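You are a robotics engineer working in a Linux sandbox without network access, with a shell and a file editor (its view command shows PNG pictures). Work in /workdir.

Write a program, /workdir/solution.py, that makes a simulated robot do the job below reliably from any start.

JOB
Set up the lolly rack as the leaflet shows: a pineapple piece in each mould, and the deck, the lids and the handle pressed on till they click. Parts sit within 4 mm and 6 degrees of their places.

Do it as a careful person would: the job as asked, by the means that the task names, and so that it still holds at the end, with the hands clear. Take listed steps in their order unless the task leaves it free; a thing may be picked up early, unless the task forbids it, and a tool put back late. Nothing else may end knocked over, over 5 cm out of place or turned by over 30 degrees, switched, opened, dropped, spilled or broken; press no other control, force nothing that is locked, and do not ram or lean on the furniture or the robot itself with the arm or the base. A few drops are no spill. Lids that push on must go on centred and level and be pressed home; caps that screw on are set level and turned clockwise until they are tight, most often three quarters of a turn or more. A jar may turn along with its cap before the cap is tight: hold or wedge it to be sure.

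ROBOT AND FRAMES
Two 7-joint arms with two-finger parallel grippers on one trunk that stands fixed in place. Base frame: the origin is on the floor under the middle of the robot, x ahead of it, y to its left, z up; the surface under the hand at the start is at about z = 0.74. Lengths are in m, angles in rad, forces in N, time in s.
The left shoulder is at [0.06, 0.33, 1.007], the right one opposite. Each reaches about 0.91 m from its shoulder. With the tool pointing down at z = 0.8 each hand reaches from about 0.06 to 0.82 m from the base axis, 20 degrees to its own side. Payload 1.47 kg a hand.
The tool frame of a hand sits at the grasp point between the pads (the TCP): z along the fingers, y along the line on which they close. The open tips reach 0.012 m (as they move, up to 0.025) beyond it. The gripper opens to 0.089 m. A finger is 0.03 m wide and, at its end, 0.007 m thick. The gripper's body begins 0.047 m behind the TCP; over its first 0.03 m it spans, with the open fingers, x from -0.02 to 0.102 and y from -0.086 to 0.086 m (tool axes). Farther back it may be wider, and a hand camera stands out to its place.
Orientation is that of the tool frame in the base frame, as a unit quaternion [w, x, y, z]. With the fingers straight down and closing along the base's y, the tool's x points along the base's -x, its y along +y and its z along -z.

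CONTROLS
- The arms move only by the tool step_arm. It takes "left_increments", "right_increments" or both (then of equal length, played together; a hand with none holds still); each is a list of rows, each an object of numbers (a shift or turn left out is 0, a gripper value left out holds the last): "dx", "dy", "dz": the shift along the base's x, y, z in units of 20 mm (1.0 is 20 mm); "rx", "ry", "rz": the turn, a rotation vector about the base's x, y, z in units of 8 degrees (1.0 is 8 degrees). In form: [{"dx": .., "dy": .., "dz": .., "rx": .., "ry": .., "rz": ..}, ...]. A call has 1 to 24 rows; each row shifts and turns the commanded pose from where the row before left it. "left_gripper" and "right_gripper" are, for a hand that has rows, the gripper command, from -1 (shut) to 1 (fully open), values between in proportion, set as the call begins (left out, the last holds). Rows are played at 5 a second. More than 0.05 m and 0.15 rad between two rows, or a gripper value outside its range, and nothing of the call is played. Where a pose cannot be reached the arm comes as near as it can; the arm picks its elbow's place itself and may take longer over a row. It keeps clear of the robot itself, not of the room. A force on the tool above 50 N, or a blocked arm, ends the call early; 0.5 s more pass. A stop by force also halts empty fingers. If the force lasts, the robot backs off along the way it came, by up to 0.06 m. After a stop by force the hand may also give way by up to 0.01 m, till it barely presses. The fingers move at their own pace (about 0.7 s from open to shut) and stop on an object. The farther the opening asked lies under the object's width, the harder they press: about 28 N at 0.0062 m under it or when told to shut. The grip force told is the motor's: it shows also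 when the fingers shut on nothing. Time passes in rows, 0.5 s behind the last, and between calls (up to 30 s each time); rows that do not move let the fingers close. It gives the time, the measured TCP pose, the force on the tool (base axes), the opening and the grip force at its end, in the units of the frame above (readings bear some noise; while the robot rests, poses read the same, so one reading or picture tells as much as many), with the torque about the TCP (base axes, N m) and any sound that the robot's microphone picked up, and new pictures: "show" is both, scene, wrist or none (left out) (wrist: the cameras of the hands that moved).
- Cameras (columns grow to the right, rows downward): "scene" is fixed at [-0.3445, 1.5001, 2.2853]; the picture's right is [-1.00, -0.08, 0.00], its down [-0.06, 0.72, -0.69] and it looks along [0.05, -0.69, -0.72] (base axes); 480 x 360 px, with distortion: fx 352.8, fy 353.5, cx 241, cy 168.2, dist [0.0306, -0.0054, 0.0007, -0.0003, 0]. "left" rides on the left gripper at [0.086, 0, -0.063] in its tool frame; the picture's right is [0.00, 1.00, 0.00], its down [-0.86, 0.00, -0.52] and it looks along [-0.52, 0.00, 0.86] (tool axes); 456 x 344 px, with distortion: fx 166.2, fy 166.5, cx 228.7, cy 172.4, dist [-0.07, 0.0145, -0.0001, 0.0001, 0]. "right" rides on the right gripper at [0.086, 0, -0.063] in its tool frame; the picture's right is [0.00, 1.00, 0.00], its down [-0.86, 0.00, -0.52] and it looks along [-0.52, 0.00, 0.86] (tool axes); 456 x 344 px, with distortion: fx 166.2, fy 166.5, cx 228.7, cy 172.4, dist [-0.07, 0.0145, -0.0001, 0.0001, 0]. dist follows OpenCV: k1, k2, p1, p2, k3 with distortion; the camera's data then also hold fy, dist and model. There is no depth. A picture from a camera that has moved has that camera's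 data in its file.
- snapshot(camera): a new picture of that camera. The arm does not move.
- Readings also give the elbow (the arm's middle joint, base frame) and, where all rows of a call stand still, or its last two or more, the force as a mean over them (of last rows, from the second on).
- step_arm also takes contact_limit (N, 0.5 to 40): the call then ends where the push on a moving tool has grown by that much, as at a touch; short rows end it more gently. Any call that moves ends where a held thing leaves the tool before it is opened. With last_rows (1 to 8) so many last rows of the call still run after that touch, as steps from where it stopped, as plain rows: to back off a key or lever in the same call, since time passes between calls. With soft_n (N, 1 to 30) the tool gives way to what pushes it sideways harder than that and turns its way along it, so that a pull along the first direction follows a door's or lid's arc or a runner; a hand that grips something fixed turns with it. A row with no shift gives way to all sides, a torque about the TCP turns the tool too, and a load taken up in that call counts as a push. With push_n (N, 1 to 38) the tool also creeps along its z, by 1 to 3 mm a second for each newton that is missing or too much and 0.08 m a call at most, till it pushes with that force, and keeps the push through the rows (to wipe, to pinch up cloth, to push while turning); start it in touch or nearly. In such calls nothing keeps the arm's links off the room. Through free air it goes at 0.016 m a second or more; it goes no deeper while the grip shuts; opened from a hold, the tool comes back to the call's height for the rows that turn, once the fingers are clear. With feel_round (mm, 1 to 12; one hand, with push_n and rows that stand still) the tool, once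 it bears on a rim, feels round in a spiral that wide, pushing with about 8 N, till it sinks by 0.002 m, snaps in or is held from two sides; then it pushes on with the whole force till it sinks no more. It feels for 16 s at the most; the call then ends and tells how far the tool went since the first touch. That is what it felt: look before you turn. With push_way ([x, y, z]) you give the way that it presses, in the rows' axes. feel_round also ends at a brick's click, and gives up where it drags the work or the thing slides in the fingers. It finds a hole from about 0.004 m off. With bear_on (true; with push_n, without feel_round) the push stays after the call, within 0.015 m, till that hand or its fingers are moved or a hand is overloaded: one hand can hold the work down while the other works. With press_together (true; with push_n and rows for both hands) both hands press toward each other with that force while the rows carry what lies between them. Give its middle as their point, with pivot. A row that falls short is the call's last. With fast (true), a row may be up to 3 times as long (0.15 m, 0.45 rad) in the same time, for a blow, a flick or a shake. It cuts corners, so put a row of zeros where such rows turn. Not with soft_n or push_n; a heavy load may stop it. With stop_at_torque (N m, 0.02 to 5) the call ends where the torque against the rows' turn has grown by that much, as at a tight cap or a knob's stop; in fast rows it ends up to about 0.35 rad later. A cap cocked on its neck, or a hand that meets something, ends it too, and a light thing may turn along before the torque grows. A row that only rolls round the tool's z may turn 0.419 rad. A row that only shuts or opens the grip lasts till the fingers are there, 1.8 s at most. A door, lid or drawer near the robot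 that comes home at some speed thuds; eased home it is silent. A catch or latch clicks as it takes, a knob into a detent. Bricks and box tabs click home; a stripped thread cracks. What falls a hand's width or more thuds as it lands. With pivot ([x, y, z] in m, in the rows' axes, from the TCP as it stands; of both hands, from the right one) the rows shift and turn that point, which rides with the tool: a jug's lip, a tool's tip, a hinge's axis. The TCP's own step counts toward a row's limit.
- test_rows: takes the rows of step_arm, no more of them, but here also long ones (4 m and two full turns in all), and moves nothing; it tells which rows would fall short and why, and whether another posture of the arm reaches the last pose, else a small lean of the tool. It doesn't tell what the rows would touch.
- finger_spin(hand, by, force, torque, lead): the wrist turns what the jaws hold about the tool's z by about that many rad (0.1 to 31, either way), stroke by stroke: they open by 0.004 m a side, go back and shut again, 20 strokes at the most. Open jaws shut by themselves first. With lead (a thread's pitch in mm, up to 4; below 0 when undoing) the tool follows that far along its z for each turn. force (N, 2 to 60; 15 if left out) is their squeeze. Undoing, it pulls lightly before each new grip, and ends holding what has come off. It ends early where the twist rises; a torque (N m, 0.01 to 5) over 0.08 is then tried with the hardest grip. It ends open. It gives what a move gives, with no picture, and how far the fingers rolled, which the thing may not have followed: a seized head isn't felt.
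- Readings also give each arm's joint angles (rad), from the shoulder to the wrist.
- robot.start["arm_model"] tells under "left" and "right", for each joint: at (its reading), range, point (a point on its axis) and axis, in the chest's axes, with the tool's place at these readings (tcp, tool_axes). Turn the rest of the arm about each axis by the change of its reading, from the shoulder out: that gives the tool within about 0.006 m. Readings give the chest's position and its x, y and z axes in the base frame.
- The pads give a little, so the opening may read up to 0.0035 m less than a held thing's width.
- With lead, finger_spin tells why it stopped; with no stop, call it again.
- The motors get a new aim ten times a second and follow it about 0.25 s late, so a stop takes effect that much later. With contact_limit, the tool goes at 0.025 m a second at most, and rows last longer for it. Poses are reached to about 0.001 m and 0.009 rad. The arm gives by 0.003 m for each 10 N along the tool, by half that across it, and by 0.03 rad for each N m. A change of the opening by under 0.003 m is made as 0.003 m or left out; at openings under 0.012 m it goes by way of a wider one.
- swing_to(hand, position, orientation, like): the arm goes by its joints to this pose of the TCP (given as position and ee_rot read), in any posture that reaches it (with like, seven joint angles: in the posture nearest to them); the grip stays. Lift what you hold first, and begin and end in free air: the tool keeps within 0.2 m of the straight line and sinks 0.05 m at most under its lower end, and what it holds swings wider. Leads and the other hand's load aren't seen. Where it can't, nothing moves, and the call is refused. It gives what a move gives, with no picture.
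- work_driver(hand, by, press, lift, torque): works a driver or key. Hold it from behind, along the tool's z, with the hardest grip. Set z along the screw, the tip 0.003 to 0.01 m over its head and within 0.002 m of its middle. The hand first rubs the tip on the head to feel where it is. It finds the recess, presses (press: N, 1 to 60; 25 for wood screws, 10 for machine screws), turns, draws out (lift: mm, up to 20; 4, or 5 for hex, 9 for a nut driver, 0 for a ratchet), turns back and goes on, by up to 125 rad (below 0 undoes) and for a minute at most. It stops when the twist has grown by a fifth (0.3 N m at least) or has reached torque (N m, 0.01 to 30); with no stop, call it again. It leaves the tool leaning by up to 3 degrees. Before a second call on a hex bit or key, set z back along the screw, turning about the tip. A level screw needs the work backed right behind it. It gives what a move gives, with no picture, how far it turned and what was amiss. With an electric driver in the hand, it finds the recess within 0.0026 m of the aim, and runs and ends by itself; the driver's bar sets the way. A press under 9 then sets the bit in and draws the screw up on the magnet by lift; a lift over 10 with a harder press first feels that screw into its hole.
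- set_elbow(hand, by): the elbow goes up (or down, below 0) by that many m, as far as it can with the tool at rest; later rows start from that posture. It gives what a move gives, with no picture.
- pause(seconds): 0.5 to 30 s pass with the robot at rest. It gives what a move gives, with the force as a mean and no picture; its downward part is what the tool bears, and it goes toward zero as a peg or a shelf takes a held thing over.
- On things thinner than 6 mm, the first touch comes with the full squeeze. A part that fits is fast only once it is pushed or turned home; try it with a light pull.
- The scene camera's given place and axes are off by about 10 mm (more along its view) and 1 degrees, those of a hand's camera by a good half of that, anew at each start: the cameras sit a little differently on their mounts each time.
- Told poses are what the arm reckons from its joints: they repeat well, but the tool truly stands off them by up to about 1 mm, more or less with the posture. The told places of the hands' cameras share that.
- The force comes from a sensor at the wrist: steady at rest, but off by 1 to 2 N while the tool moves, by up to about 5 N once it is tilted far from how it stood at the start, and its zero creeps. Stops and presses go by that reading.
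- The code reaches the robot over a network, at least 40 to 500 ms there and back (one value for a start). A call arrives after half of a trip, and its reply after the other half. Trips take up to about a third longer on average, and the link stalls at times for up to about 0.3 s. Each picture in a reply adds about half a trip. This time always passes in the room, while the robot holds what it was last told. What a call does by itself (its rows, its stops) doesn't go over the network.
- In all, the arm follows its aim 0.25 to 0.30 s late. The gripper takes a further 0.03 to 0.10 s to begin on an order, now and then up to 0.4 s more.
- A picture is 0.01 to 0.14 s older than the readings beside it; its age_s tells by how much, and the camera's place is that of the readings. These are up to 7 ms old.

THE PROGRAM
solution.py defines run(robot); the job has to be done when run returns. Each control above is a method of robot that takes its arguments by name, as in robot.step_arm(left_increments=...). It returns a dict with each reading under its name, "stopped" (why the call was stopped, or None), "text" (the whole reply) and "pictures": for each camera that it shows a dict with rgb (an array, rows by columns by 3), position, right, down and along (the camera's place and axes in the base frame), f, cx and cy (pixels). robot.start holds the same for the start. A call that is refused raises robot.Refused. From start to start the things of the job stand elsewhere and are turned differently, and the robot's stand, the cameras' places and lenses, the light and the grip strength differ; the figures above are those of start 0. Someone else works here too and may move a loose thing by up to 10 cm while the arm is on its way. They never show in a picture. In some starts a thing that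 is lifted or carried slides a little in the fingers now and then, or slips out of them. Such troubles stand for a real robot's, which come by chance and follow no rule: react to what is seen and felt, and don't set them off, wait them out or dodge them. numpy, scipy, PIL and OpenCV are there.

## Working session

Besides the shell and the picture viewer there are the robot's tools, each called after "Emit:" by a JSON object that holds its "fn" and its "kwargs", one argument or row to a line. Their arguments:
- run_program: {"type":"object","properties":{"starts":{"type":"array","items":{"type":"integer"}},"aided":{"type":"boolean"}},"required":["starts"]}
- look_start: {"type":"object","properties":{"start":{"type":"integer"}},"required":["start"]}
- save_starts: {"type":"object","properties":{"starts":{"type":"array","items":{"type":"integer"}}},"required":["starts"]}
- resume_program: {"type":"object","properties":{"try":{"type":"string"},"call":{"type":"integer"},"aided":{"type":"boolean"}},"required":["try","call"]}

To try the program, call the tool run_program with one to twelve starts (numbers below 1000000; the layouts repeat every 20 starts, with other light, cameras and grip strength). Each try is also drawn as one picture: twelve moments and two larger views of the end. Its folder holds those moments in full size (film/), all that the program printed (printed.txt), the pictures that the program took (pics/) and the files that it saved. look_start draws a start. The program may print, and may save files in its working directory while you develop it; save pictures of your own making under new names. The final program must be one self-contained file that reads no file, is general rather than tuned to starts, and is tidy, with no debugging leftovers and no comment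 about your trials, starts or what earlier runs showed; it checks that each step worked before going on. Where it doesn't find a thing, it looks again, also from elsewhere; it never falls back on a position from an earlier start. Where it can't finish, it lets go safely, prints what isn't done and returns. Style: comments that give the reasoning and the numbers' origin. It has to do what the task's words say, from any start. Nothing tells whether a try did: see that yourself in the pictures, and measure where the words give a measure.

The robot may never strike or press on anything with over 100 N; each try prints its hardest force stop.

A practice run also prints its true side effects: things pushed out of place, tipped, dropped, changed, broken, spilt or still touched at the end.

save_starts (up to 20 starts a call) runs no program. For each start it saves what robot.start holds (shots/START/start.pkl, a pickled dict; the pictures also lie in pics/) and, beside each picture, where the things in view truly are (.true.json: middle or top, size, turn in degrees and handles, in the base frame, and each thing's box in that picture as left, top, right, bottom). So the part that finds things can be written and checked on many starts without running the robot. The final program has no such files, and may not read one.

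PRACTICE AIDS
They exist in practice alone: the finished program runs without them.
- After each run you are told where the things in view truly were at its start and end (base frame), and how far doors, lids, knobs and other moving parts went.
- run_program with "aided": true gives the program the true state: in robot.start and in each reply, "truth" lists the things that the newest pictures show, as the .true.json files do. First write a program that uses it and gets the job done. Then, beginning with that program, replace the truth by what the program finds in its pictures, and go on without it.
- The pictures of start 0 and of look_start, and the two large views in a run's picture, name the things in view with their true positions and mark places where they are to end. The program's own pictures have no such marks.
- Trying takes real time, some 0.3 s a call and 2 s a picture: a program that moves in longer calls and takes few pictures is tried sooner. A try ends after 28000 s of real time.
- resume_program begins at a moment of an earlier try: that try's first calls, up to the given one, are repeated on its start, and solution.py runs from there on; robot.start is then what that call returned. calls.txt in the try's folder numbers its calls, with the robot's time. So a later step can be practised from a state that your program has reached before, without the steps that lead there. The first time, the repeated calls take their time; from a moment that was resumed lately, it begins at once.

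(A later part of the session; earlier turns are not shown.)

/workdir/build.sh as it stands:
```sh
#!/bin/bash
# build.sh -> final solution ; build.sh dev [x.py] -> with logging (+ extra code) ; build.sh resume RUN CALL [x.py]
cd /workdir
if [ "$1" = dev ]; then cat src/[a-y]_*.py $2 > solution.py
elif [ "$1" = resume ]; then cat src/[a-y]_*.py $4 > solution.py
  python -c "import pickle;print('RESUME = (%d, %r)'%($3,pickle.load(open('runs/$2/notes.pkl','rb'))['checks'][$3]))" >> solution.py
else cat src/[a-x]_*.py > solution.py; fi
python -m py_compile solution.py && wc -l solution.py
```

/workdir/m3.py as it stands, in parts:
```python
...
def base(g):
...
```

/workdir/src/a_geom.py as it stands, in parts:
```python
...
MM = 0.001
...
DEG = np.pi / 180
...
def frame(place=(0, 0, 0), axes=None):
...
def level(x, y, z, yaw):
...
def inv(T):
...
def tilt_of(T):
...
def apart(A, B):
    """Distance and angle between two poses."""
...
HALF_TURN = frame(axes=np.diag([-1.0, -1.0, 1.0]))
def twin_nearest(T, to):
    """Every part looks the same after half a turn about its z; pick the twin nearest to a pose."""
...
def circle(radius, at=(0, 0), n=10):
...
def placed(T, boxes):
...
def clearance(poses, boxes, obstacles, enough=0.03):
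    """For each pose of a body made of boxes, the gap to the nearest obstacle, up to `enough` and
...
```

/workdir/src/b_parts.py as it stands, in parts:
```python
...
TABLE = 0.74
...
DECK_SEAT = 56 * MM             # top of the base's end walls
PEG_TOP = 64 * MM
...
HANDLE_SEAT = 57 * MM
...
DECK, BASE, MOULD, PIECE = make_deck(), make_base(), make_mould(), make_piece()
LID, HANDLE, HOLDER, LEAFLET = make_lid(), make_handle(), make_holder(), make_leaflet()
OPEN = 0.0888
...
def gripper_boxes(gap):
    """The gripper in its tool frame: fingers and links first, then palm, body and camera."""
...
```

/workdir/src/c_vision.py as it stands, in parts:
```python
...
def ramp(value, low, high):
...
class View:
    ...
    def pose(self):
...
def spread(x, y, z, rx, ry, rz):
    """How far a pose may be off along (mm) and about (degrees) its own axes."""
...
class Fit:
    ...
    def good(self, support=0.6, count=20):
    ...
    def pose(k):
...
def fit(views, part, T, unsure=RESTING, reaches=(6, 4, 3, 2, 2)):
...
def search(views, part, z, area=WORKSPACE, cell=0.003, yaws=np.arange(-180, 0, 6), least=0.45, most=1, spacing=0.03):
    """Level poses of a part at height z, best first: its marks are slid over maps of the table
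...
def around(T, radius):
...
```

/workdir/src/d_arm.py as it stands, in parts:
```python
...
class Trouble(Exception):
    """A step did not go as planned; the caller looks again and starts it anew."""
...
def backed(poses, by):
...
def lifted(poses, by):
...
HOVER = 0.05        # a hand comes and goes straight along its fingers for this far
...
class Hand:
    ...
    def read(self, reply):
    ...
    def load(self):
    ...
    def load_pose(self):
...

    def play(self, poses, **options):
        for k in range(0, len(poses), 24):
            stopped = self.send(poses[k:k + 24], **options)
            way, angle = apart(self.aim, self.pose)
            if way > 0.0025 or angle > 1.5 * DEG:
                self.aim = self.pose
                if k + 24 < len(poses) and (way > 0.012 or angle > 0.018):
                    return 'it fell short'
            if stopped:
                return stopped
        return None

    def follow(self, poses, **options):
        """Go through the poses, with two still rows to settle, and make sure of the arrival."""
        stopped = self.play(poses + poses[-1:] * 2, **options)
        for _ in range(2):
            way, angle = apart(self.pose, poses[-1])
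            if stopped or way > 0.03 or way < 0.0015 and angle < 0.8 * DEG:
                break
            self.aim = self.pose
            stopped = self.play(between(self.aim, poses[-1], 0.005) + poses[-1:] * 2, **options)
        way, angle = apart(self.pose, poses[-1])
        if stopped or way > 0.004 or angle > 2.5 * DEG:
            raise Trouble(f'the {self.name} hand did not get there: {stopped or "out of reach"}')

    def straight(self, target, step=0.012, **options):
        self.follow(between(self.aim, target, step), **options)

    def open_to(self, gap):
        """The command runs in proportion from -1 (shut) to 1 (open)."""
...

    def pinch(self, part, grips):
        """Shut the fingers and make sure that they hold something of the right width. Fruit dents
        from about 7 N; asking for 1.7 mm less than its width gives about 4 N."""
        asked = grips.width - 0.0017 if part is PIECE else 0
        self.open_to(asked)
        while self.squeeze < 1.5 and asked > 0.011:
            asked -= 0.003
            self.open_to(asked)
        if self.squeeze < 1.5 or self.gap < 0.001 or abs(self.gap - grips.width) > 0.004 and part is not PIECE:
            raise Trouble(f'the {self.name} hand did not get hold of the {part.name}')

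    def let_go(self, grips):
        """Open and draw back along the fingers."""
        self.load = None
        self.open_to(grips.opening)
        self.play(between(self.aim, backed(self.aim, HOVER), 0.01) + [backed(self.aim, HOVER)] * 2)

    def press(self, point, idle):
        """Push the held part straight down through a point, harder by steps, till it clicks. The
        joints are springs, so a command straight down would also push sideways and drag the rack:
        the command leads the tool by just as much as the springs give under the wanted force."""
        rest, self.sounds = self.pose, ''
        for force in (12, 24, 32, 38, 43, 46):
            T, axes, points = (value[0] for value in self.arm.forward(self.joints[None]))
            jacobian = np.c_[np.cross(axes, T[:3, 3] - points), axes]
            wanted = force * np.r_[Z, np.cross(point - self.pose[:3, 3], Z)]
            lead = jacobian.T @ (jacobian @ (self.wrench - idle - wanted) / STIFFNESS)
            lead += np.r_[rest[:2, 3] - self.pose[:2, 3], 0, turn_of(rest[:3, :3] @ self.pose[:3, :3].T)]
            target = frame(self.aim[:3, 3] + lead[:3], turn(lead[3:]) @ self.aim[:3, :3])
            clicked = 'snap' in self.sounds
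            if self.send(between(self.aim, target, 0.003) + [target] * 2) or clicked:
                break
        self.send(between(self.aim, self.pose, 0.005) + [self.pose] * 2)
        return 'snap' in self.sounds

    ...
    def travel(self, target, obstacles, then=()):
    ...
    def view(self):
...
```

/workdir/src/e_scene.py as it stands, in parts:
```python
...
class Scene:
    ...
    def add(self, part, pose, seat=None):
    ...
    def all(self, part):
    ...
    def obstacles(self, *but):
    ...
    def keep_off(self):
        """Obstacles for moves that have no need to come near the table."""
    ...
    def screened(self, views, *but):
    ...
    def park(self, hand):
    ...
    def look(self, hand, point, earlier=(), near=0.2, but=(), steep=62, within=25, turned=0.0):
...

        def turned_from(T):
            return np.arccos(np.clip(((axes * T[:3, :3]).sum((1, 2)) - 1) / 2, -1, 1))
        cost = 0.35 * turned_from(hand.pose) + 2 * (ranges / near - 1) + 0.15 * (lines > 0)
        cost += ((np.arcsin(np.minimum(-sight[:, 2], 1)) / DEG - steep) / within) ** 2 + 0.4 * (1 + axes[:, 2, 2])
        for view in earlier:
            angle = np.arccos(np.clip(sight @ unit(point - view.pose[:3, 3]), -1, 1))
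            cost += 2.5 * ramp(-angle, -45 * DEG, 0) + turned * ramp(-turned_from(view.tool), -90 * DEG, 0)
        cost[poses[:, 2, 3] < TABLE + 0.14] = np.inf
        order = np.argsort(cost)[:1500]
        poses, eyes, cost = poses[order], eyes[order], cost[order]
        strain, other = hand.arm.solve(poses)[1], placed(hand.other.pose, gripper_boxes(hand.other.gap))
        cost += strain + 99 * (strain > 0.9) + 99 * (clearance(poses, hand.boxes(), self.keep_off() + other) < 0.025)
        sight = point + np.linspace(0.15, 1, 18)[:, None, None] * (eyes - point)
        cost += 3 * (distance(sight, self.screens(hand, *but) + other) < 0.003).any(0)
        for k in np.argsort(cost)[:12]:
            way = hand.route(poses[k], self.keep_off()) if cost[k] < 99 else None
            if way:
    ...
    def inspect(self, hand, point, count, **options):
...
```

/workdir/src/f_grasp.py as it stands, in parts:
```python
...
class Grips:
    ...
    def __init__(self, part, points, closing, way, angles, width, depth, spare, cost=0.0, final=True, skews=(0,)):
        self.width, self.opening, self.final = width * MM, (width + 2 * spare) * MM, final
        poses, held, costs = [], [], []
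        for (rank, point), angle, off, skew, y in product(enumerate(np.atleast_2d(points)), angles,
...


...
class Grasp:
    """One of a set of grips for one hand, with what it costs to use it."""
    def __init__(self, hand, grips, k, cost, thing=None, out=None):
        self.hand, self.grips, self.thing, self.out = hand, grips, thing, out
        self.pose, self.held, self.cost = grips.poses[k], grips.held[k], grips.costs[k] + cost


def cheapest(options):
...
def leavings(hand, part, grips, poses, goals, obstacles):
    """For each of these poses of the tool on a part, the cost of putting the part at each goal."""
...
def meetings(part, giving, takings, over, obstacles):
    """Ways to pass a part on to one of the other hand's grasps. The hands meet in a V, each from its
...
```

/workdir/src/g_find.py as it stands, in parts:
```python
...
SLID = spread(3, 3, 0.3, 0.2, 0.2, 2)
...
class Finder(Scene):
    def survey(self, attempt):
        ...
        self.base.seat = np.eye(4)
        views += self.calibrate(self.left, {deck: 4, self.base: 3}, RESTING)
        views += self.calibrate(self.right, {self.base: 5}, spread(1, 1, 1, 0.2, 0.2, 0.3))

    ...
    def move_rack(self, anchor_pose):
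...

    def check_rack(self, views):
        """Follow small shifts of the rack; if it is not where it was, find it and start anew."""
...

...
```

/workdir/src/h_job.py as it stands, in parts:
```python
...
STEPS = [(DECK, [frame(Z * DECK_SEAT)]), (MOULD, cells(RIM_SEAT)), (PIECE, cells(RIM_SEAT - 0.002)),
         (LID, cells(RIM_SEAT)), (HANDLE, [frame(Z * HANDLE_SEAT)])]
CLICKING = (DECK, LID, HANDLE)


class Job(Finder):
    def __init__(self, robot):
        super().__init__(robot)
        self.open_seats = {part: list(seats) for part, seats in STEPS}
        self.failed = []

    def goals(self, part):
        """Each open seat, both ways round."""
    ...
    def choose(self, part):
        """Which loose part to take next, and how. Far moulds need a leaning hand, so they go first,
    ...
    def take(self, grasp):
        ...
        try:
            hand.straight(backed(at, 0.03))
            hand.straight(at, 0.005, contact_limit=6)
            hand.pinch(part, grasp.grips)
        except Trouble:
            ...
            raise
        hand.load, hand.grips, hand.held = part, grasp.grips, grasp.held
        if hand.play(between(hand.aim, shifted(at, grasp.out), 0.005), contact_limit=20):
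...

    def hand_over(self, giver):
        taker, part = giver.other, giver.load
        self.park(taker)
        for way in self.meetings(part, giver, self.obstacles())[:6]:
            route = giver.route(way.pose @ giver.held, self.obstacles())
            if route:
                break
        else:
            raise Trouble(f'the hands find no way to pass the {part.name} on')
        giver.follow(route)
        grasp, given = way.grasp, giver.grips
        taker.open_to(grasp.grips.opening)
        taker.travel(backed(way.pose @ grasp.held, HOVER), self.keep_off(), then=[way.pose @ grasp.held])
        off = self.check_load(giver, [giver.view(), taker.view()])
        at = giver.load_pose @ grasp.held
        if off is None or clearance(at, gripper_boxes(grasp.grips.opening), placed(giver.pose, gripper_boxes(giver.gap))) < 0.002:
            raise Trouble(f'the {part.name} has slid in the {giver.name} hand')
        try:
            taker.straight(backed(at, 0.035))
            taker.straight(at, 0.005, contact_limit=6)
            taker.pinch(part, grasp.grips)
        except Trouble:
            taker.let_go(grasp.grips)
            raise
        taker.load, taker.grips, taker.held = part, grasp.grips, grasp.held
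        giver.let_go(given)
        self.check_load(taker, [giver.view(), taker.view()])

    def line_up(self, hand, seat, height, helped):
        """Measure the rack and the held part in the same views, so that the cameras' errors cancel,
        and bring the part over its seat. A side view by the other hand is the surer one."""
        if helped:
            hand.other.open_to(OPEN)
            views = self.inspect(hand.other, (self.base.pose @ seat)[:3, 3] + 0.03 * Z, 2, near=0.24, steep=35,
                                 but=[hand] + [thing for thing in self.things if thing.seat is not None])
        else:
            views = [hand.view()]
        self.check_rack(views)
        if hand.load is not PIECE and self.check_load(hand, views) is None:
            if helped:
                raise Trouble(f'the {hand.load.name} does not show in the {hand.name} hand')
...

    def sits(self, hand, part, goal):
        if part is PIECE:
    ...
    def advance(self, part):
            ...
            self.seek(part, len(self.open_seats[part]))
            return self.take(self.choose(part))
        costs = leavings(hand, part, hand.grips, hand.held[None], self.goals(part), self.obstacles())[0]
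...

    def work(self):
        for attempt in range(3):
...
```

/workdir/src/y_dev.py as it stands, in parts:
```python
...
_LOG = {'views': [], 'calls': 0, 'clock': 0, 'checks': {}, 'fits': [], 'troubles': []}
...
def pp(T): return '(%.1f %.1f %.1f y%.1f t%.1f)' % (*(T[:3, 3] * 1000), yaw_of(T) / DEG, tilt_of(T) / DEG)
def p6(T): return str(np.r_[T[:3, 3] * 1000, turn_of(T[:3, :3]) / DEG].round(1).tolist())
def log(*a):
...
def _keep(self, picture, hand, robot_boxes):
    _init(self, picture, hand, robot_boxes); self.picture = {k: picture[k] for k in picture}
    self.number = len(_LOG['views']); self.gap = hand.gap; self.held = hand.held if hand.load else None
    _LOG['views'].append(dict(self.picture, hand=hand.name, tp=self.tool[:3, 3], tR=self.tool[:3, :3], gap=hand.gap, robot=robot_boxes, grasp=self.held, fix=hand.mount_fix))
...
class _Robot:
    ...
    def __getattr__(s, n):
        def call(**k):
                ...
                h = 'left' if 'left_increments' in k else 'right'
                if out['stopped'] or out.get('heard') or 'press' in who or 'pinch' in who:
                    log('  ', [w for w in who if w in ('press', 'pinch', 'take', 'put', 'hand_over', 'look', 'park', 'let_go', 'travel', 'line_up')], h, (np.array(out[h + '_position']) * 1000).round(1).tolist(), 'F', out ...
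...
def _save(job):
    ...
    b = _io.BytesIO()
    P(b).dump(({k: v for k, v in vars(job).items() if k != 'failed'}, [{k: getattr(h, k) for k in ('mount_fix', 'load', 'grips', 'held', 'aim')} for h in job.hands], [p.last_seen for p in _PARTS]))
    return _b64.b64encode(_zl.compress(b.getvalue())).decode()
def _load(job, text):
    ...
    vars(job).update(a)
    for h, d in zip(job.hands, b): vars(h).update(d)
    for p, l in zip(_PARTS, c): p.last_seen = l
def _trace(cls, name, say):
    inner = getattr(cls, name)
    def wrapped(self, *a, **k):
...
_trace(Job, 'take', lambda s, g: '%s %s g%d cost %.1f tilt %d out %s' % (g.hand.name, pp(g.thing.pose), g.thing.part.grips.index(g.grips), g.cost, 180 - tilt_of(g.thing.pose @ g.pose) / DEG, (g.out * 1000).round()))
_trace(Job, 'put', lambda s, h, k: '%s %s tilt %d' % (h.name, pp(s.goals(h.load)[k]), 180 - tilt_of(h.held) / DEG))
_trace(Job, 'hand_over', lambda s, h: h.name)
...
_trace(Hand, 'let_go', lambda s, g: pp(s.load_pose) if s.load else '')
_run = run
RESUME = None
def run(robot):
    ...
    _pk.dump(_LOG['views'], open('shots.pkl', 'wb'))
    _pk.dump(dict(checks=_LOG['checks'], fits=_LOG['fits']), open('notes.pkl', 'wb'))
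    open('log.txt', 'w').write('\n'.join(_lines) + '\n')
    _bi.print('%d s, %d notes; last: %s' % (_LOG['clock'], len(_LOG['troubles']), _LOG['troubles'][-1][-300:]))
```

```bash
cd /workdir
python - <<'E'
def sub(f,a,b,n=1):
    s=open(f).read(); assert s.count(a)>=1,(f,a); 
    if n: assert s.count(a)==n,(f,a,s.count(a))
    open(f,'w').write(s.replace(a,b))
def between(f,a,b,new):
    s=open(f).read(); i=s.index(a); j=s.index(b,i) if b else len(s); open(f,'w').write(s[:i]+new+s[j:])
d='src/d_arm.py'
between(d,"    def play(self","    def straight(",'''    def play(self, poses, **options):
        while poses:
            stopped = self.send(poses[:24], **options)
            way, angle = apart(self.aim, self.pose)
            if way > 0.0025 or angle > 1.5 * DEG:
                self.aim = self.pose
            if stopped or way > 0.03:
                return stopped or 'out of reach'
            poses = poses[24:] and between(self.aim, poses[24]) + poses[25:]
        return None

    def follow(self, poses, exact=False, **options):
        """Go through the poses, with two still rows to settle, and make sure of the arrival. The
        joints stick by about 0.5 mm and 0.4 degrees; for an exact arrival that is commanded on top."""
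        stopped = self.play(poses + poses[-1:] * 2, **options)
        for _ in range(2 + exact):
            if stopped or (np.array(apart(self.pose, poses[-1])) < np.array([1.5 * MM, 0.7 * DEG]) / (1 + 4 * exact)).all():
                break
            self.aim = self.pose
            stopped = self.play(between(self.aim, poses[-1], 0.005) + poses[-1:] * 2, **options)
        way, angle = apart(self.pose, poses[-1])
        if stopped or way > 0.004 or angle > 2.5 * DEG:
            raise Trouble(f'the {self.name} hand did not get there: {stopped or "out of reach"}')

''')
sub(d,"""        self.load = None
        self.open_to(grips.opening)""","""        self.grasp = None
        self.open_to(grips.opening)""")
sub(d,'''    def pinch(self, part, grips):''','''    def pinch(self, grips):''')
sub(d,'''        asked = grips.width - 0.0017 if part is PIECE else 0
''','''        part = grips.part
        asked = grips.width - 0.0017 if part is PIECE else 0
''')
sub(d,"for force in (12, 24, 32, 38, 43, 46):","for force in (5, 12, 22, 30, 36, 41, 45):")
f='src/f_grasp.py'
sub(f,"self.width, self.opening, self.final = width * MM, (width + 2 * spare) * MM, final","self.part, self.width, self.opening, self.final = part, width * MM, (width + 2 * spare) * MM, final")
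sub(f,"""        self.pose, self.held, self.cost = grips.poses[k], grips.held[k], grips.costs[k] + cost
""","""        self.pose, self.held, self.cost = grips.poses[k], grips.held[k], grips.costs[k] + cost
        self.doubts = 0         # how often the part has turned out not to be held as thought
""")
e='src/e_scene.py'
sub(e,"""        cost[poses[:, 2, 3] < TABLE + 0.14] = np.inf
""","""        if hand.other.load:     # the other arm is at work, so the wrist keeps to its own side
            cost += 4 * ramp((point[1] - backed(poses, 0.2)[:, 1, 3]) * hand.side, -0.25, 0.05)
        cost[poses[:, 2, 3] < TABLE + 0.14] = np.inf
""")
g='src/g_find.py'
sub(g,"{deck: 4, self.base: 3}","{deck: 4, self.base: 2}")
between(g,"    def check_rack(",None,'''    def measure_rack(self, hand):
        """Find the rack with views from all round, in which the errors of single views cancel."""
        anchor, rack = self.anchor(), [thing for thing in self.things if thing.seat is not None]
        self.park(hand.other)
        hand.open_to(OPEN)
        for near in (0.21, 0.3, 0.21):
            views = self.inspect(hand, anchor.pose[:3, 3] + 0.01 * Z, 4, near=near, steep=68, but=rack, turned=1)
            seen = fit(self.screened(views, anchor, self.base), anchor.part, anchor.pose, SLID, (5, 3, 2, 2))
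            if seen.good(0.6, 100):
                return self.move_rack(seen.pose)
            for rough in search(self.screened(views, *rack), anchor.part, anchor.pose[2, 3], around(anchor.pose, 0.14), least=0.15):
                self.move_rack(twin_nearest(rough, anchor.pose))
        raise Trouble('the rack is not to be found')

    def check_rack(self, views):
        """Make sure that the rack stands where it did. The deck shows well enough to follow small
        shifts; of the base under the held deck, one side's view may be 3 mm off."""
        anchor = self.anchor()
        seen = fit(self.screened(views, anchor, self.base), anchor.part, anchor.pose, SLID, (4, 3, 2, 2))
        if not seen.good(0.35, 25) or apart(seen.pose, anchor.pose)[0] > 0.004:
            self.measure_rack(next(hand for hand in self.hands if not hand.load))
            raise Trouble('the rack was not where it had been')
        if anchor.part is DECK:
            self.move_rack(seen.pose)

    def check_load(self, hand, views):
        """Find the held part between the pads. It can slide along them and turn about the line on
        which they close, but hardly otherwise. The hand's own camera lies in that plane and cannot
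        tell, so there has to be a view by the other hand."""
        closing = np.abs(hand.grasp.held[:3, 1])
        unsure = spread(*(4 - 2.5 * closing), *(1.5 + 5 * closing))
        self.screened(views, hand)
        seen = max((fit(views, hand.load, hand.load_pose, unsure * wide, reaches) for wide, reaches in
                    ((1, (4, 3, 2, 2)), (2, (12, 8, 5, 3, 2)))), key=lambda seen: seen.support * seen.count)
        if not seen.good(0.45, 12):
            raise Trouble(f'the {hand.load.name} does not show in the {hand.name} hand')
        hand.grasp.held = inv(seen.pose) @ hand.pose
''')
h='src/h_job.py'
sub(h,"            hand.pinch(part, grasp.grips)","            hand.pinch(grasp.grips)")
sub(h,"hand.load, hand.grips, hand.held = part, grasp.grips, grasp.held","hand.grasp = grasp")
sub(h,"hand.straight(backed(at, 0.03))\n","hand.straight(backed(at, 0.02), exact=part in TIGHT)\n")
sub(h,"CLICKING = (DECK, LID, HANDLE)\n",'''CLICKING = (DECK, LID, HANDLE)
# Pegs and legs find their holes from only 1.3 mm off. These parts meet them this high over their seats.
TIGHT = {DECK: PEG_TOP - DECK_SEAT, HANDLE: DECK_SEAT + 0.015 - HANDLE_SEAT}
# Where they are tried if they catch: shifted by 1.3 and 2.5 mm, and turned so that their ends move as far.
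FEELS = [level(*at * MM, 0, yaw * DEG) for ring, yaws in
         (([np.zeros(2)], [0]), (circle(1.3, n=6), [0]), (circle(0.7, n=3), [-0.6, 0.6]), (circle(2.5, n=10), [0]))
         for yaw in yaws for at in ring]
''')
between(h,"    def hand_over(","    def sits(",'''    def hand_over(self, giver):
        taker, part, given = giver.other, giver.load, giver.grasp
        self.park(taker)
        for way in self.meetings(part, given, self.obstacles())[:6]:
            route = giver.route(way.pose @ given.held, self.obstacles())
            if route:
                break
        else:
            raise Trouble(f'the hands find no way to pass the {part.name} on')
        giver.follow(route)
        grasp = way.grasp
        taker.open_to(grasp.grips.opening)
        taker.travel(backed(way.pose @ grasp.held, HOVER), self.keep_off(), then=[way.pose @ grasp.held])
        self.check_load(giver, [giver.view(), taker.view()])
        at = giver.load_pose @ grasp.held
        if clearance(at, gripper_boxes(grasp.grips.opening), placed(giver.pose, gripper_boxes(giver.gap))) < 0.002:
            raise Trouble(f'the {part.name} has slid in the {giver.name} hand')
        try:
            taker.straight(backed(at, 0.035))
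            taker.straight(at, 0.005, contact_limit=6)
            taker.pinch(grasp.grips)
        except Trouble:
            taker.let_go(grasp.grips)
            raise
        taker.grasp = grasp
        giver.let_go(given.grips)
        self.check_load(taker, [giver.view(), taker.view()])

    def line_up(self, hand, seat):
        """See that the rack is still there and, after a miss, how the part sits in the fingers."""
        if hand.grasp.doubts or hand.load is DECK:
            hand.other.open_to(OPEN)
            views = self.inspect(hand.other, hand.load_pose[:3, 3] - 0.02 * Z, 1 + bool(hand.grasp.doubts), near=0.24, steep=35,
                                 but=[hand] + [thing for thing in self.things if thing.seat is not None])
        else:
            views = [hand.view()]
        if hand.grasp.doubts:
            self.check_load(hand, views)
        self.check_rack(views)

    def lower(self, hand, seat):
        """Lower the held part till it touches. Parts come to rest up to 3 mm over their seats, and
        heights are known to 1 mm; a touch that comes sooner is on an edge."""
        part = hand.load
        over, deep = TIGHT.get(part, 0.006) + 0.004, 0 if part is PIECE else 0.004
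        for feel in FEELS if part in TIGHT else FEELS[:1]:
            at = self.base.pose @ seat @ feel @ hand.grasp.held
            hand.straight(lifted(at, max(hand.aim[2, 3] - at[2, 3], over)), 0.005)
            hand.straight(lifted(at, over), 0.005, exact=part in TIGHT, contact_limit=5)
            idle = hand.wrench
            touched = hand.play(between(hand.aim, lifted(at, -deep), 0.002) + [lifted(at, -deep)] * 2, contact_limit=5)
            if part in CLICKING and not touched:
                raise Trouble(f'the {part.name} met nothing')
            if hand.pose[2, 3] - at[2, 3] < 0.005:
                return idle
            hand.play(between(hand.aim, lifted(at, over + 0.002), 0.004))
        raise Trouble(f'the {part.name} caught on an edge')

    def put(self, hand, k):
        """Bring the held part to one of the goals, press it home, let go, and see that it sits."""
        part, grasp, seats = hand.load, hand.grasp, self.open_seats[hand.load]
        seat = seats[k // 2] @ (HALF_TURN if k % 2 else np.eye(4))
        self.park(hand.other)
        at = self.base.pose @ seat @ grasp.held
        hand.travel(lifted(at, part.rise + 0.005), self.obstacles(), then=[at])
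        self.line_up(hand, seat)
        try:
            idle = self.lower(hand, seat)
            if part in CLICKING and not hand.press(hand.load_pose[:3, 3], idle):
                raise Trouble(f'the {part.name} did not click')
        except Trouble:
            grasp.doubts += 1
            hand.play(between(hand.aim, lifted(hand.aim, at[2, 3] + part.rise - hand.aim[2, 3]), 0.005), contact_limit=20)
            raise
        hand.let_go(grasp.grips)
        part.last_seen = at[:3, 3]
        if not self.sits(hand, part, self.base.pose @ seat):
            raise Trouble(f'the {part.name} does not sit in its place')
        del seats[k // 2]
        if part is not PIECE:
            self.add(part, self.base.pose @ seat, seat)

''')
between(h,"            return self.take(self.choose(part))","    def work(",'''            grasp = self.choose(part)
            if part in TIGHT:       # the two arms reckon up to 1 mm apart, so the same one has to measure
                self.measure_rack(grasp.hand)
            return self.take(grasp)
        costs = leavings(hand, part, hand.grasp.grips, hand.grasp.held[None], self.goals(part), self.obstacles())[0]
        costs += [0.15 * apart(goal, hand.load_pose)[1] for goal in self.goals(part)]
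        if hand.grasp.grips.final and np.isfinite(costs.min()):
            return self.put(hand, costs.argmin())
        return self.hand_over(hand)

''')
y='src/y_dev.py'
sub(y,"self.held = hand.held if hand.load else None","self.held = hand.grasp.held if hand.load else None")
sub(y,"('mount_fix', 'load', 'grips', 'held', 'aim')","('mount_fix', 'grasp', 'aim')")
sub(y,"tilt_of(h.held)","tilt_of(h.grasp.held)")
sub(y,"_run = run\n",'''_send = Hand.send
_LOG['press'] = []
def send(self, poses, **k):
    who = [f.name for f in _tb.extract_stack()[:-1]]
    before = (self.aim, self.pose, self.wrench, self.joints)
    out = _send(self, poses, **k)
    if 'press' in who: _LOG['press'].append((self.name, self.load.name, before, (poses[-1], self.pose, self.wrench, self.joints), self.sounds))
    if 'lower' in who and 'follow' not in who and 'contact_limit' in k: log('   probe', pp(self.load_pose), 'lag', p6(inv(frame(before[0][:3, 3])) @ before[1] @ inv(frame(axes=before[0][:3, :3]))), 'stop' if out else '')
    return out
Hand.send = send
_run = run
''')
sub(y,"dict(checks=_LOG['checks'], fits=_LOG['fits'])","dict(checks=_LOG['checks'], fits=_LOG['fits'], press=_LOG['press'])")
sub(y,"if out['stopped'] or out.get('heard') or 'press' in who or 'pinch' in who:","if out['stopped'] and 'lower' not in who or out.get('heard') or 'press' in who or 'pinch' in who:")
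E
cat > x4.py <<'E'
STEPS[:] = [STEPS[0], STEPS[-1]]
E
./build.sh dev x4.py
```

```text
1777 solution.py
```

Emit:
{"fn": "run_program", "kwargs": {
  "starts": [1,4,7,12]
}}

```text
start 1: the program ran to its end; ended at 213 s after 115 calls; force stops 0; side effects: set deck is still touched; picture: runs/015_start1/film.png
truly, at the start (base frame, m): lolly rack base middle [0.662, 0.159, 0.772], turned -93.0 degrees; tall lolly mould middle [0.738, 0.532, 0.786], turned -90.0 degrees; pineapple piece middle [0.493, 0.213, 0.752], turned -92.0 degrees; tall lolly mould middle [0.738, 0.45, 0.786], turned -90.0 degrees; pineapple piece middle [0.491, 0.15, 0.752], turned 94.0 degrees; tall lolly mould middle [0.847, 0.468, 0.782], turned 5.0 degrees; pineapple piece middle [0.489, 0.095, 0.752], turned -101.0 degrees; tall lolly mould middle [0.678, 0.532, 0.786], turned -90.0 degrees; pineapple piece middle [0.535, 0.212, 0.752], turned 95.0 degrees; tall lolly mould middle [0.678, 0.45, 0.786], turned -90.0 degrees; pineapple piece middle [0.533, 0.149, 0.752], turned -93.0 degrees; tall lolly mould middle [0.678, 0.368, 0.786], turned -90.0 degrees; pineapple piece middle [0.531, 0.093, 0.752], turned 83.0 degrees; rack deck middle [0.58, 0.45, 0.754], turned -90.0 degrees; stick lid middle [0.667, -0.063, 0.792], turned -91.0 degrees; stick lid middle [0.442, -0.161, 0.755], turned 4.0 degrees
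truly, at the end (base frame, m): lolly rack base middle [0.662, 0.159, 0.772], turned -93.0 degrees; tall lolly mould middle [0.738, 0.532, 0.786], turned -90.0 degrees; tall lolly mould middle [0.738, 0.45, 0.786], turned -90.0 degrees; tall lolly mould middle [0.847, 0.468, 0.782], turned 5.0 degrees; tall lolly mould middle [0.678, 0.532, 0.786], turned -90.0 degrees; pineapple piece middle [0.535, 0.212, 0.752], turned 95.0 degrees; tall lolly mould middle [0.678, 0.45, 0.786], turned -90.0 degrees; pineapple piece middle [0.533, 0.149, 0.752], turned -93.0 degrees; tall lolly mould middle [0.678, 0.368, 0.786], turned -90.0 degrees; rack deck middle [0.582, 0.45, 0.795], turned -90.0 degrees; stick lid middle [0.667, -0.063, 0.792], turned -91.0 degrees; stick lid middle [0.789, -0.167, 0.768], turned -125.0 degrees; stick lid middle [0.577, -0.061, 0.792], turned -91.0 degrees; carrying handle middle [0.746, -0.146, 0.795], turned -91.0 degrees; mould tray middle [0.64, 0.45, 0.749], turned -90.0 degrees; long fruit dish middle [0.512, 0.152, 0.744], turned -92.0 degrees
213 s, 1 notes; last: r p in _PARTS]))
    ~~~~~~~~~^^^^^^^^^^^^^^^^^^^^^^^^^^^^^^^^^^^^^^^^^^^^^^^^^^^^^^^^^^^^^^^^^^^^^^^^^^^^^^^^^^^^^^^^^^^^^^^^^^^^^^^^^^^^^^^^^^^^^^^^^^^^^^^^^^^^^^^^^^^^^^^^^^^^^^^^^^^^^^^^^^^^^^^^
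_pickle.PicklingError: Can't pickle <class '<run_path>.Grasp'>: import of module '<run_path>' failed

start 4: the program ran to its end; ended at 207 s after 121 calls; force stops 0; side effects: set deck is still touched; picture: runs/015_start4/film.png
truly, at the start (base frame, m): lolly rack base middle [0.647, 0.127, 0.772], turned -90.0 degrees; tall lolly mould middle [0.738, 0.482, 0.786], turned -90.0 degrees; pineapple piece middle [0.472, 0.14, 0.752], turned -93.0 degrees; tall lolly mould middle [0.738, 0.4, 0.786], turned -90.0 degrees; pineapple piece middle [0.468, 0.077, 0.752], turned 93.0 degrees; tall lolly mould middle [0.88, 0.397, 0.782], turned 16.0 degrees; pineapple piece middle [0.465, 0.022, 0.752], turned -102.0 degrees; tall lolly mould middle [0.678, 0.482, 0.786], turned -90.0 degrees; pineapple piece middle [0.514, 0.138, 0.752], turned 94.0 degrees; tall lolly mould middle [0.678, 0.4, 0.786], turned -90.0 degrees; pineapple piece middle [0.51, 0.075, 0.752], turned -95.0 degrees; tall lolly mould middle [0.678, 0.318, 0.786], turned -90.0 degrees; pineapple piece middle [0.507, 0.019, 0.752], turned 82.0 degrees; rack deck middle [0.58, 0.4, 0.754], turned -90.0 degrees; stick lid middle [0.666, -0.112, 0.792], turned -89.0 degrees; stick lid middle [0.667, -0.194, 0.792], turned -89.0 degrees
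truly, at the end (base frame, m): lolly rack base middle [0.647, 0.127, 0.772], turned -90.0 degrees; tall lolly mould middle [0.738, 0.482, 0.786], turned -90.0 degrees; tall lolly mould middle [0.738, 0.4, 0.786], turned -90.0 degrees; tall lolly mould middle [0.88, 0.397, 0.782], turned 16.0 degrees; tall lolly mould middle [0.678, 0.482, 0.786], turned -90.0 degrees; pineapple piece middle [0.514, 0.138, 0.752], turned 94.0 degrees; tall lolly mould middle [0.678, 0.4, 0.786], turned -90.0 degrees; pineapple piece middle [0.51, 0.075, 0.752], turned -95.0 degrees; tall lolly mould middle [0.678, 0.318, 0.786], turned -90.0 degrees; rack deck middle [0.58, 0.401, 0.794], turned -90.0 degrees; stick lid middle [0.576, -0.113, 0.792], turned -89.0 degrees; stick lid middle [0.493, -0.191, 0.761], turned -98.0 degrees; stick lid middle [0.498, -0.346, 0.761], turned -23.0 degrees; carrying handle middle [0.747, -0.193, 0.795], turned -89.0 degrees; mould tray middle [0.64, 0.4, 0.749], turned -90.0 degrees; long fruit dish middle [0.489, 0.079, 0.744], turned -93.0 degrees
206 s, 1 notes; last: r p in _PARTS]))
    ~~~~~~~~~^^^^^^^^^^^^^^^^^^^^^^^^^^^^^^^^^^^^^^^^^^^^^^^^^^^^^^^^^^^^^^^^^^^^^^^^^^^^^^^^^^^^^^^^^^^^^^^^^^^^^^^^^^^^^^^^^^^^^^^^^^^^^^^^^^^^^^^^^^^^^^^^^^^^^^^^^^^^^^^^^^^^^^^^
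_pickle.PicklingError: Can't pickle <class '<run_path>.Grasp'>: import of module '<run_path>' failed

start 7: the program ran to its end; ended at 206 s after 107 calls; force stops 0; side effects: set deck is still touched; picture: runs/015_start7/film.png
truly, at the start (base frame, m): lolly rack base middle [0.551, 0.2, 0.772], turned -88.0 degrees; tall lolly mould middle [0.638, 0.582, 0.786], turned -90.0 degrees; pineapple piece middle [0.381, 0.266, 0.752], turned -90.0 degrees; tall lolly mould middle [0.638, 0.5, 0.786], turned -90.0 degrees; pineapple piece middle [0.381, 0.203, 0.752], turned 96.0 degrees; tall lolly mould middle [0.776, 0.47, 0.782], turned -119.0 degrees; pineapple piece middle [0.381, 0.148, 0.752], turned -99.0 degrees; tall lolly mould middle [0.578, 0.582, 0.786], turned -90.0 degrees; pineapple piece middle [0.423, 0.267, 0.752], turned 97.0 degrees; tall lolly mould middle [0.578, 0.5, 0.786], turned -90.0 degrees; pineapple piece middle [0.423, 0.203, 0.752], turned -91.0 degrees; tall lolly mould middle [0.578, 0.418, 0.786], turned -90.0 degrees; pineapple piece middle [0.423, 0.147, 0.752], turned 85.0 degrees; rack deck middle [0.48, 0.5, 0.754], turned -90.0 degrees; stick lid middle [0.568, -0.003, 0.792], turned -90.0 degrees; stick lid middle [0.521, -0.155, 0.765], turned -152.0 degrees
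truly, at the end (base frame, m): lolly rack base middle [0.551, 0.2, 0.772], turned -88.0 degrees; tall lolly mould middle [0.638, 0.582, 0.786], turned -90.0 degrees; tall lolly mould middle [0.638, 0.5, 0.786], turned -90.0 degrees; tall lolly mould middle [0.776, 0.47, 0.782], turned -119.0 degrees; tall lolly mould middle [0.578, 0.582, 0.786], turned -90.0 degrees; pineapple piece middle [0.423, 0.267, 0.752], turned 97.0 degrees; tall lolly mould middle [0.578, 0.5, 0.786], turned -90.0 degrees; pineapple piece middle [0.423, 0.203, 0.752], turned -91.0 degrees; tall lolly mould middle [0.578, 0.418, 0.786], turned -90.0 degrees; pineapple piece middle [0.423, 0.147, 0.752], turned 85.0 degrees; rack deck middle [0.48, 0.5, 0.794], turned -90.0 degrees; stick lid middle [0.568, -0.003, 0.792], turned -90.0 degrees; stick lid middle [0.521, -0.155, 0.765], turned -152.0 degrees; stick lid middle [0.478, -0.002, 0.792], turned -90.0 degrees; mould tray middle [0.54, 0.5, 0.749], turned -90.0 degrees; long fruit dish middle [0.402, 0.206, 0.744], turned -90.0 degrees
205 s, 1 notes; last: r p in _PARTS]))
    ~~~~~~~~~^^^^^^^^^^^^^^^^^^^^^^^^^^^^^^^^^^^^^^^^^^^^^^^^^^^^^^^^^^^^^^^^^^^^^^^^^^^^^^^^^^^^^^^^^^^^^^^^^^^^^^^^^^^^^^^^^^^^^^^^^^^^^^^^^^^^^^^^^^^^^^^^^^^^^^^^^^^^^^^^^^^^^^^^
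_pickle.PicklingError: Can't pickle <class '<run_path>.Grasp'>: import of module '<run_path>' failed

start 12: the program ran to its end; ended at 202 s after 120 calls; force stops 0; side effects: set deck is still touched; picture: runs/015_start12/film.png
truly, at the start (base frame, m): lolly rack base middle [0.543, 0.253, 0.772], turned -100.0 degrees; tall lolly mould middle [0.638, 0.632, 0.786], turned -90.0 degrees; pineapple piece middle [0.368, 0.329, 0.752], turned -92.0 degrees; tall lolly mould middle [0.638, 0.55, 0.786], turned -90.0 degrees; pineapple piece middle [0.367, 0.267, 0.752], turned 95.0 degrees; tall lolly mould middle [0.638, 0.468, 0.786], turned -90.0 degrees; pineapple piece middle [0.365, 0.212, 0.752], turned -101.0 degrees; tall lolly mould middle [0.578, 0.632, 0.786], turned -90.0 degrees; pineapple piece middle [0.41, 0.329, 0.752], turned 96.0 degrees; tall lolly mould middle [0.578, 0.55, 0.786], turned -90.0 degrees; pineapple piece middle [0.409, 0.265, 0.752], turned -93.0 degrees; tall lolly mould middle [0.794, 0.666, 0.782], turned 73.0 degrees; pineapple piece middle [0.407, 0.21, 0.752], turned 84.0 degrees; rack deck middle [0.48, 0.55, 0.754], turned -90.0 degrees; stick lid middle [0.571, 0.038, 0.792], turned -92.0 degrees; stick lid middle [0.568, -0.044, 0.792], turned -92.0 degrees
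truly, at the end (base frame, m): lolly rack base middle [0.543, 0.253, 0.772], turned -100.0 degrees; tall lolly mould middle [0.638, 0.632, 0.786], turned -90.0 degrees; tall lolly mould middle [0.638, 0.55, 0.786], turned -90.0 degrees; tall lolly mould middle [0.638, 0.468, 0.786], turned -90.0 degrees; tall lolly mould middle [0.578, 0.632, 0.786], turned -90.0 degrees; tall lolly mould middle [0.578, 0.55, 0.786], turned -90.0 degrees; pineapple piece middle [0.409, 0.265, 0.752], turned -93.0 degrees; tall lolly mould middle [0.794, 0.666, 0.782], turned 73.0 degrees; pineapple piece middle [0.407, 0.21, 0.752], turned 84.0 degrees; rack deck middle [0.48, 0.55, 0.794], turned -90.0 degrees; stick lid middle [0.481, 0.041, 0.792], turned -92.0 degrees; stick lid middle [0.365, -0.135, 0.761], turned -67.0 degrees; carrying handle middle [0.648, -0.047, 0.795], turned -92.0 degrees; mould tray middle [0.54, 0.55, 0.749], turned -90.0 degrees; long fruit dish middle [0.388, 0.269, 0.744], turned -92.0 degrees; lolly rack leaflet middle [0.812, 0.273, 0.873], turned -88.0 degrees
202 s, 1 notes; last: r p in _PARTS]))
    ~~~~~~~~~^^^^^^^^^^^^^^^^^^^^^^^^^^^^^^^^^^^^^^^^^^^^^^^^^^^^^^^^^^^^^^^^^^^^^^^^^^^^^^^^^^^^^^^^^^^^^^^^^^^^^^^^^^^^^^^^^^^^^^^^^^^^^^^^^^^^^^^^^^^^^^^^^^^^^^^^^^^^^^^^^^^^^^^^
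_pickle.PicklingError: Can't pickle <class '<run_path>.Grasp'>: import of module '<run_path>' failed
```

```bash
cd /workdir && python - <<'E'
def sub(f,a,b,n=1):
    s=open(f).read(); assert s.count(a)==n,(f,a,s.count(a)); open(f,'w').write(s.replace(a,b))
y='src/y_dev.py'
sub(y,"[{k: getattr(h, k) for k in ('mount_fix', 'grasp', 'aim')} for h in job.hands]","[dict(mount_fix=h.mount_fix, aim=h.aim, grasp=h.grasp and vars(h.grasp)) for h in job.hands]")
sub(y,"    for h, d in zip(job.hands, b): vars(h).update(d)\n","""    for h, d in zip(job.hands, b):
        vars(h).update(d)
        if h.grasp: h.grasp = Grasp.__new__(Grasp); vars(h.grasp).update(d['grasp'])
""")
sub(y,"_LOG['troubles'][-1][-300:]","_LOG['troubles'][-1].replace('^', '').replace('~', '')[-200:]")
E
./build.sh dev x4.py; grep -n "measure_rack" runs/015_start*/log.txt | cut -c1-200; grep "calibrate base" runs/015_start*/log.txt | awk 'NR%2==0' | cut -c1-160
```

```text
1779 solution.py
runs/015_start1/log.txt:16:[v25 c102 188s]   fit#14 measure_rack base (662.3 160.3 740.5 y-93.1 t0.2) [-2.2, 0.7, -0.4, -0.0, 0.1, 0.1] 0.87 379
runs/015_start12/log.txt:18:[v25 c107 180s]   fit#14 measure_rack base (542.7 253.9 740.6 y-99.9 t0.1) [-1.0, -0.6, -0.9, -0.1, -0.0, -0.1] 0.95 369
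runs/015_start4/log.txt:18:[v25 c108 183s]   fit#14 measure_rack base (646.9 128.1 740.9 y-89.4 t0.2) [-1.8, 0.3, -0.3, 0.1, 0.1, 0.0] 0.85 362
runs/015_start7/log.txt:16:[v25 c95 179s]   fit#14 measure_rack base (551.9 199.6 740.9 y-87.9 t0.1) [-0.1, 1.0, -0.8, 0.0, 0.1, 0.1] 0.86 285
runs/015_start1/log.txt:[v11 c45 81s]   fit#3 calibrate base (662.4 160.6 740.3 y-93.2 t0.3) [-0.2, -0.1, 0.0, 0.0, -0.0, 0.0] 0.73 288
runs/015_start1/log.txt:[v16 c66 125s]   fit#5 calibrate base (661.4 158.1 741.0 y-93.2 t0.1) [0.1, -0.0, 0.1, 0.0, -0.0, -0.0] 0.93 464
runs/015_start12/log.txt:[v11 c51 88s]   fit#3 calibrate base (542.7 253.6 740.2 y-99.8 t0.3) [-0.2, -0.0, 0.1, 0.0, -0.0, 0.0] 0.81 273
runs/015_start12/log.txt:[v16 c73 132s]   fit#5 calibrate base (543.1 252.8 741.4 y-99.8 t0.1) [0.0, -0.0, 0.1, 0.1, -0.0, 0.0] 0.97 473
runs/015_start4/log.txt:[v11 c49 83s]   fit#3 calibrate base (647.2 128.0 740.7 y-89.4 t0.7) [-0.0, -0.1, 0.1, -0.2, 0.0, -0.0] 0.81 354
runs/015_start4/log.txt:[v16 c71 123s]   fit#5 calibrate base (646.6 126.3 741.3 y-89.4 t0.3) [0.0, -0.0, 0.1, 0.1, -0.1, -0.0] 0.90 458
runs/015_start7/log.txt:[v11 c42 77s]   fit#3 calibrate base (551.8 199.3 740.8 y-87.8 t0.1) [-0.1, -0.1, 0.3, -0.0, -0.1, -0.0] 0.80 274
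runs/015_start7/log.txt:[v16 c62 119s]   fit#5 calibrate base (550.9 199.5 741.7 y-88.0 t0.2) [-0.0, -0.1, 0.0, 0.0, -0.0, -0.1] 0.92 541
```

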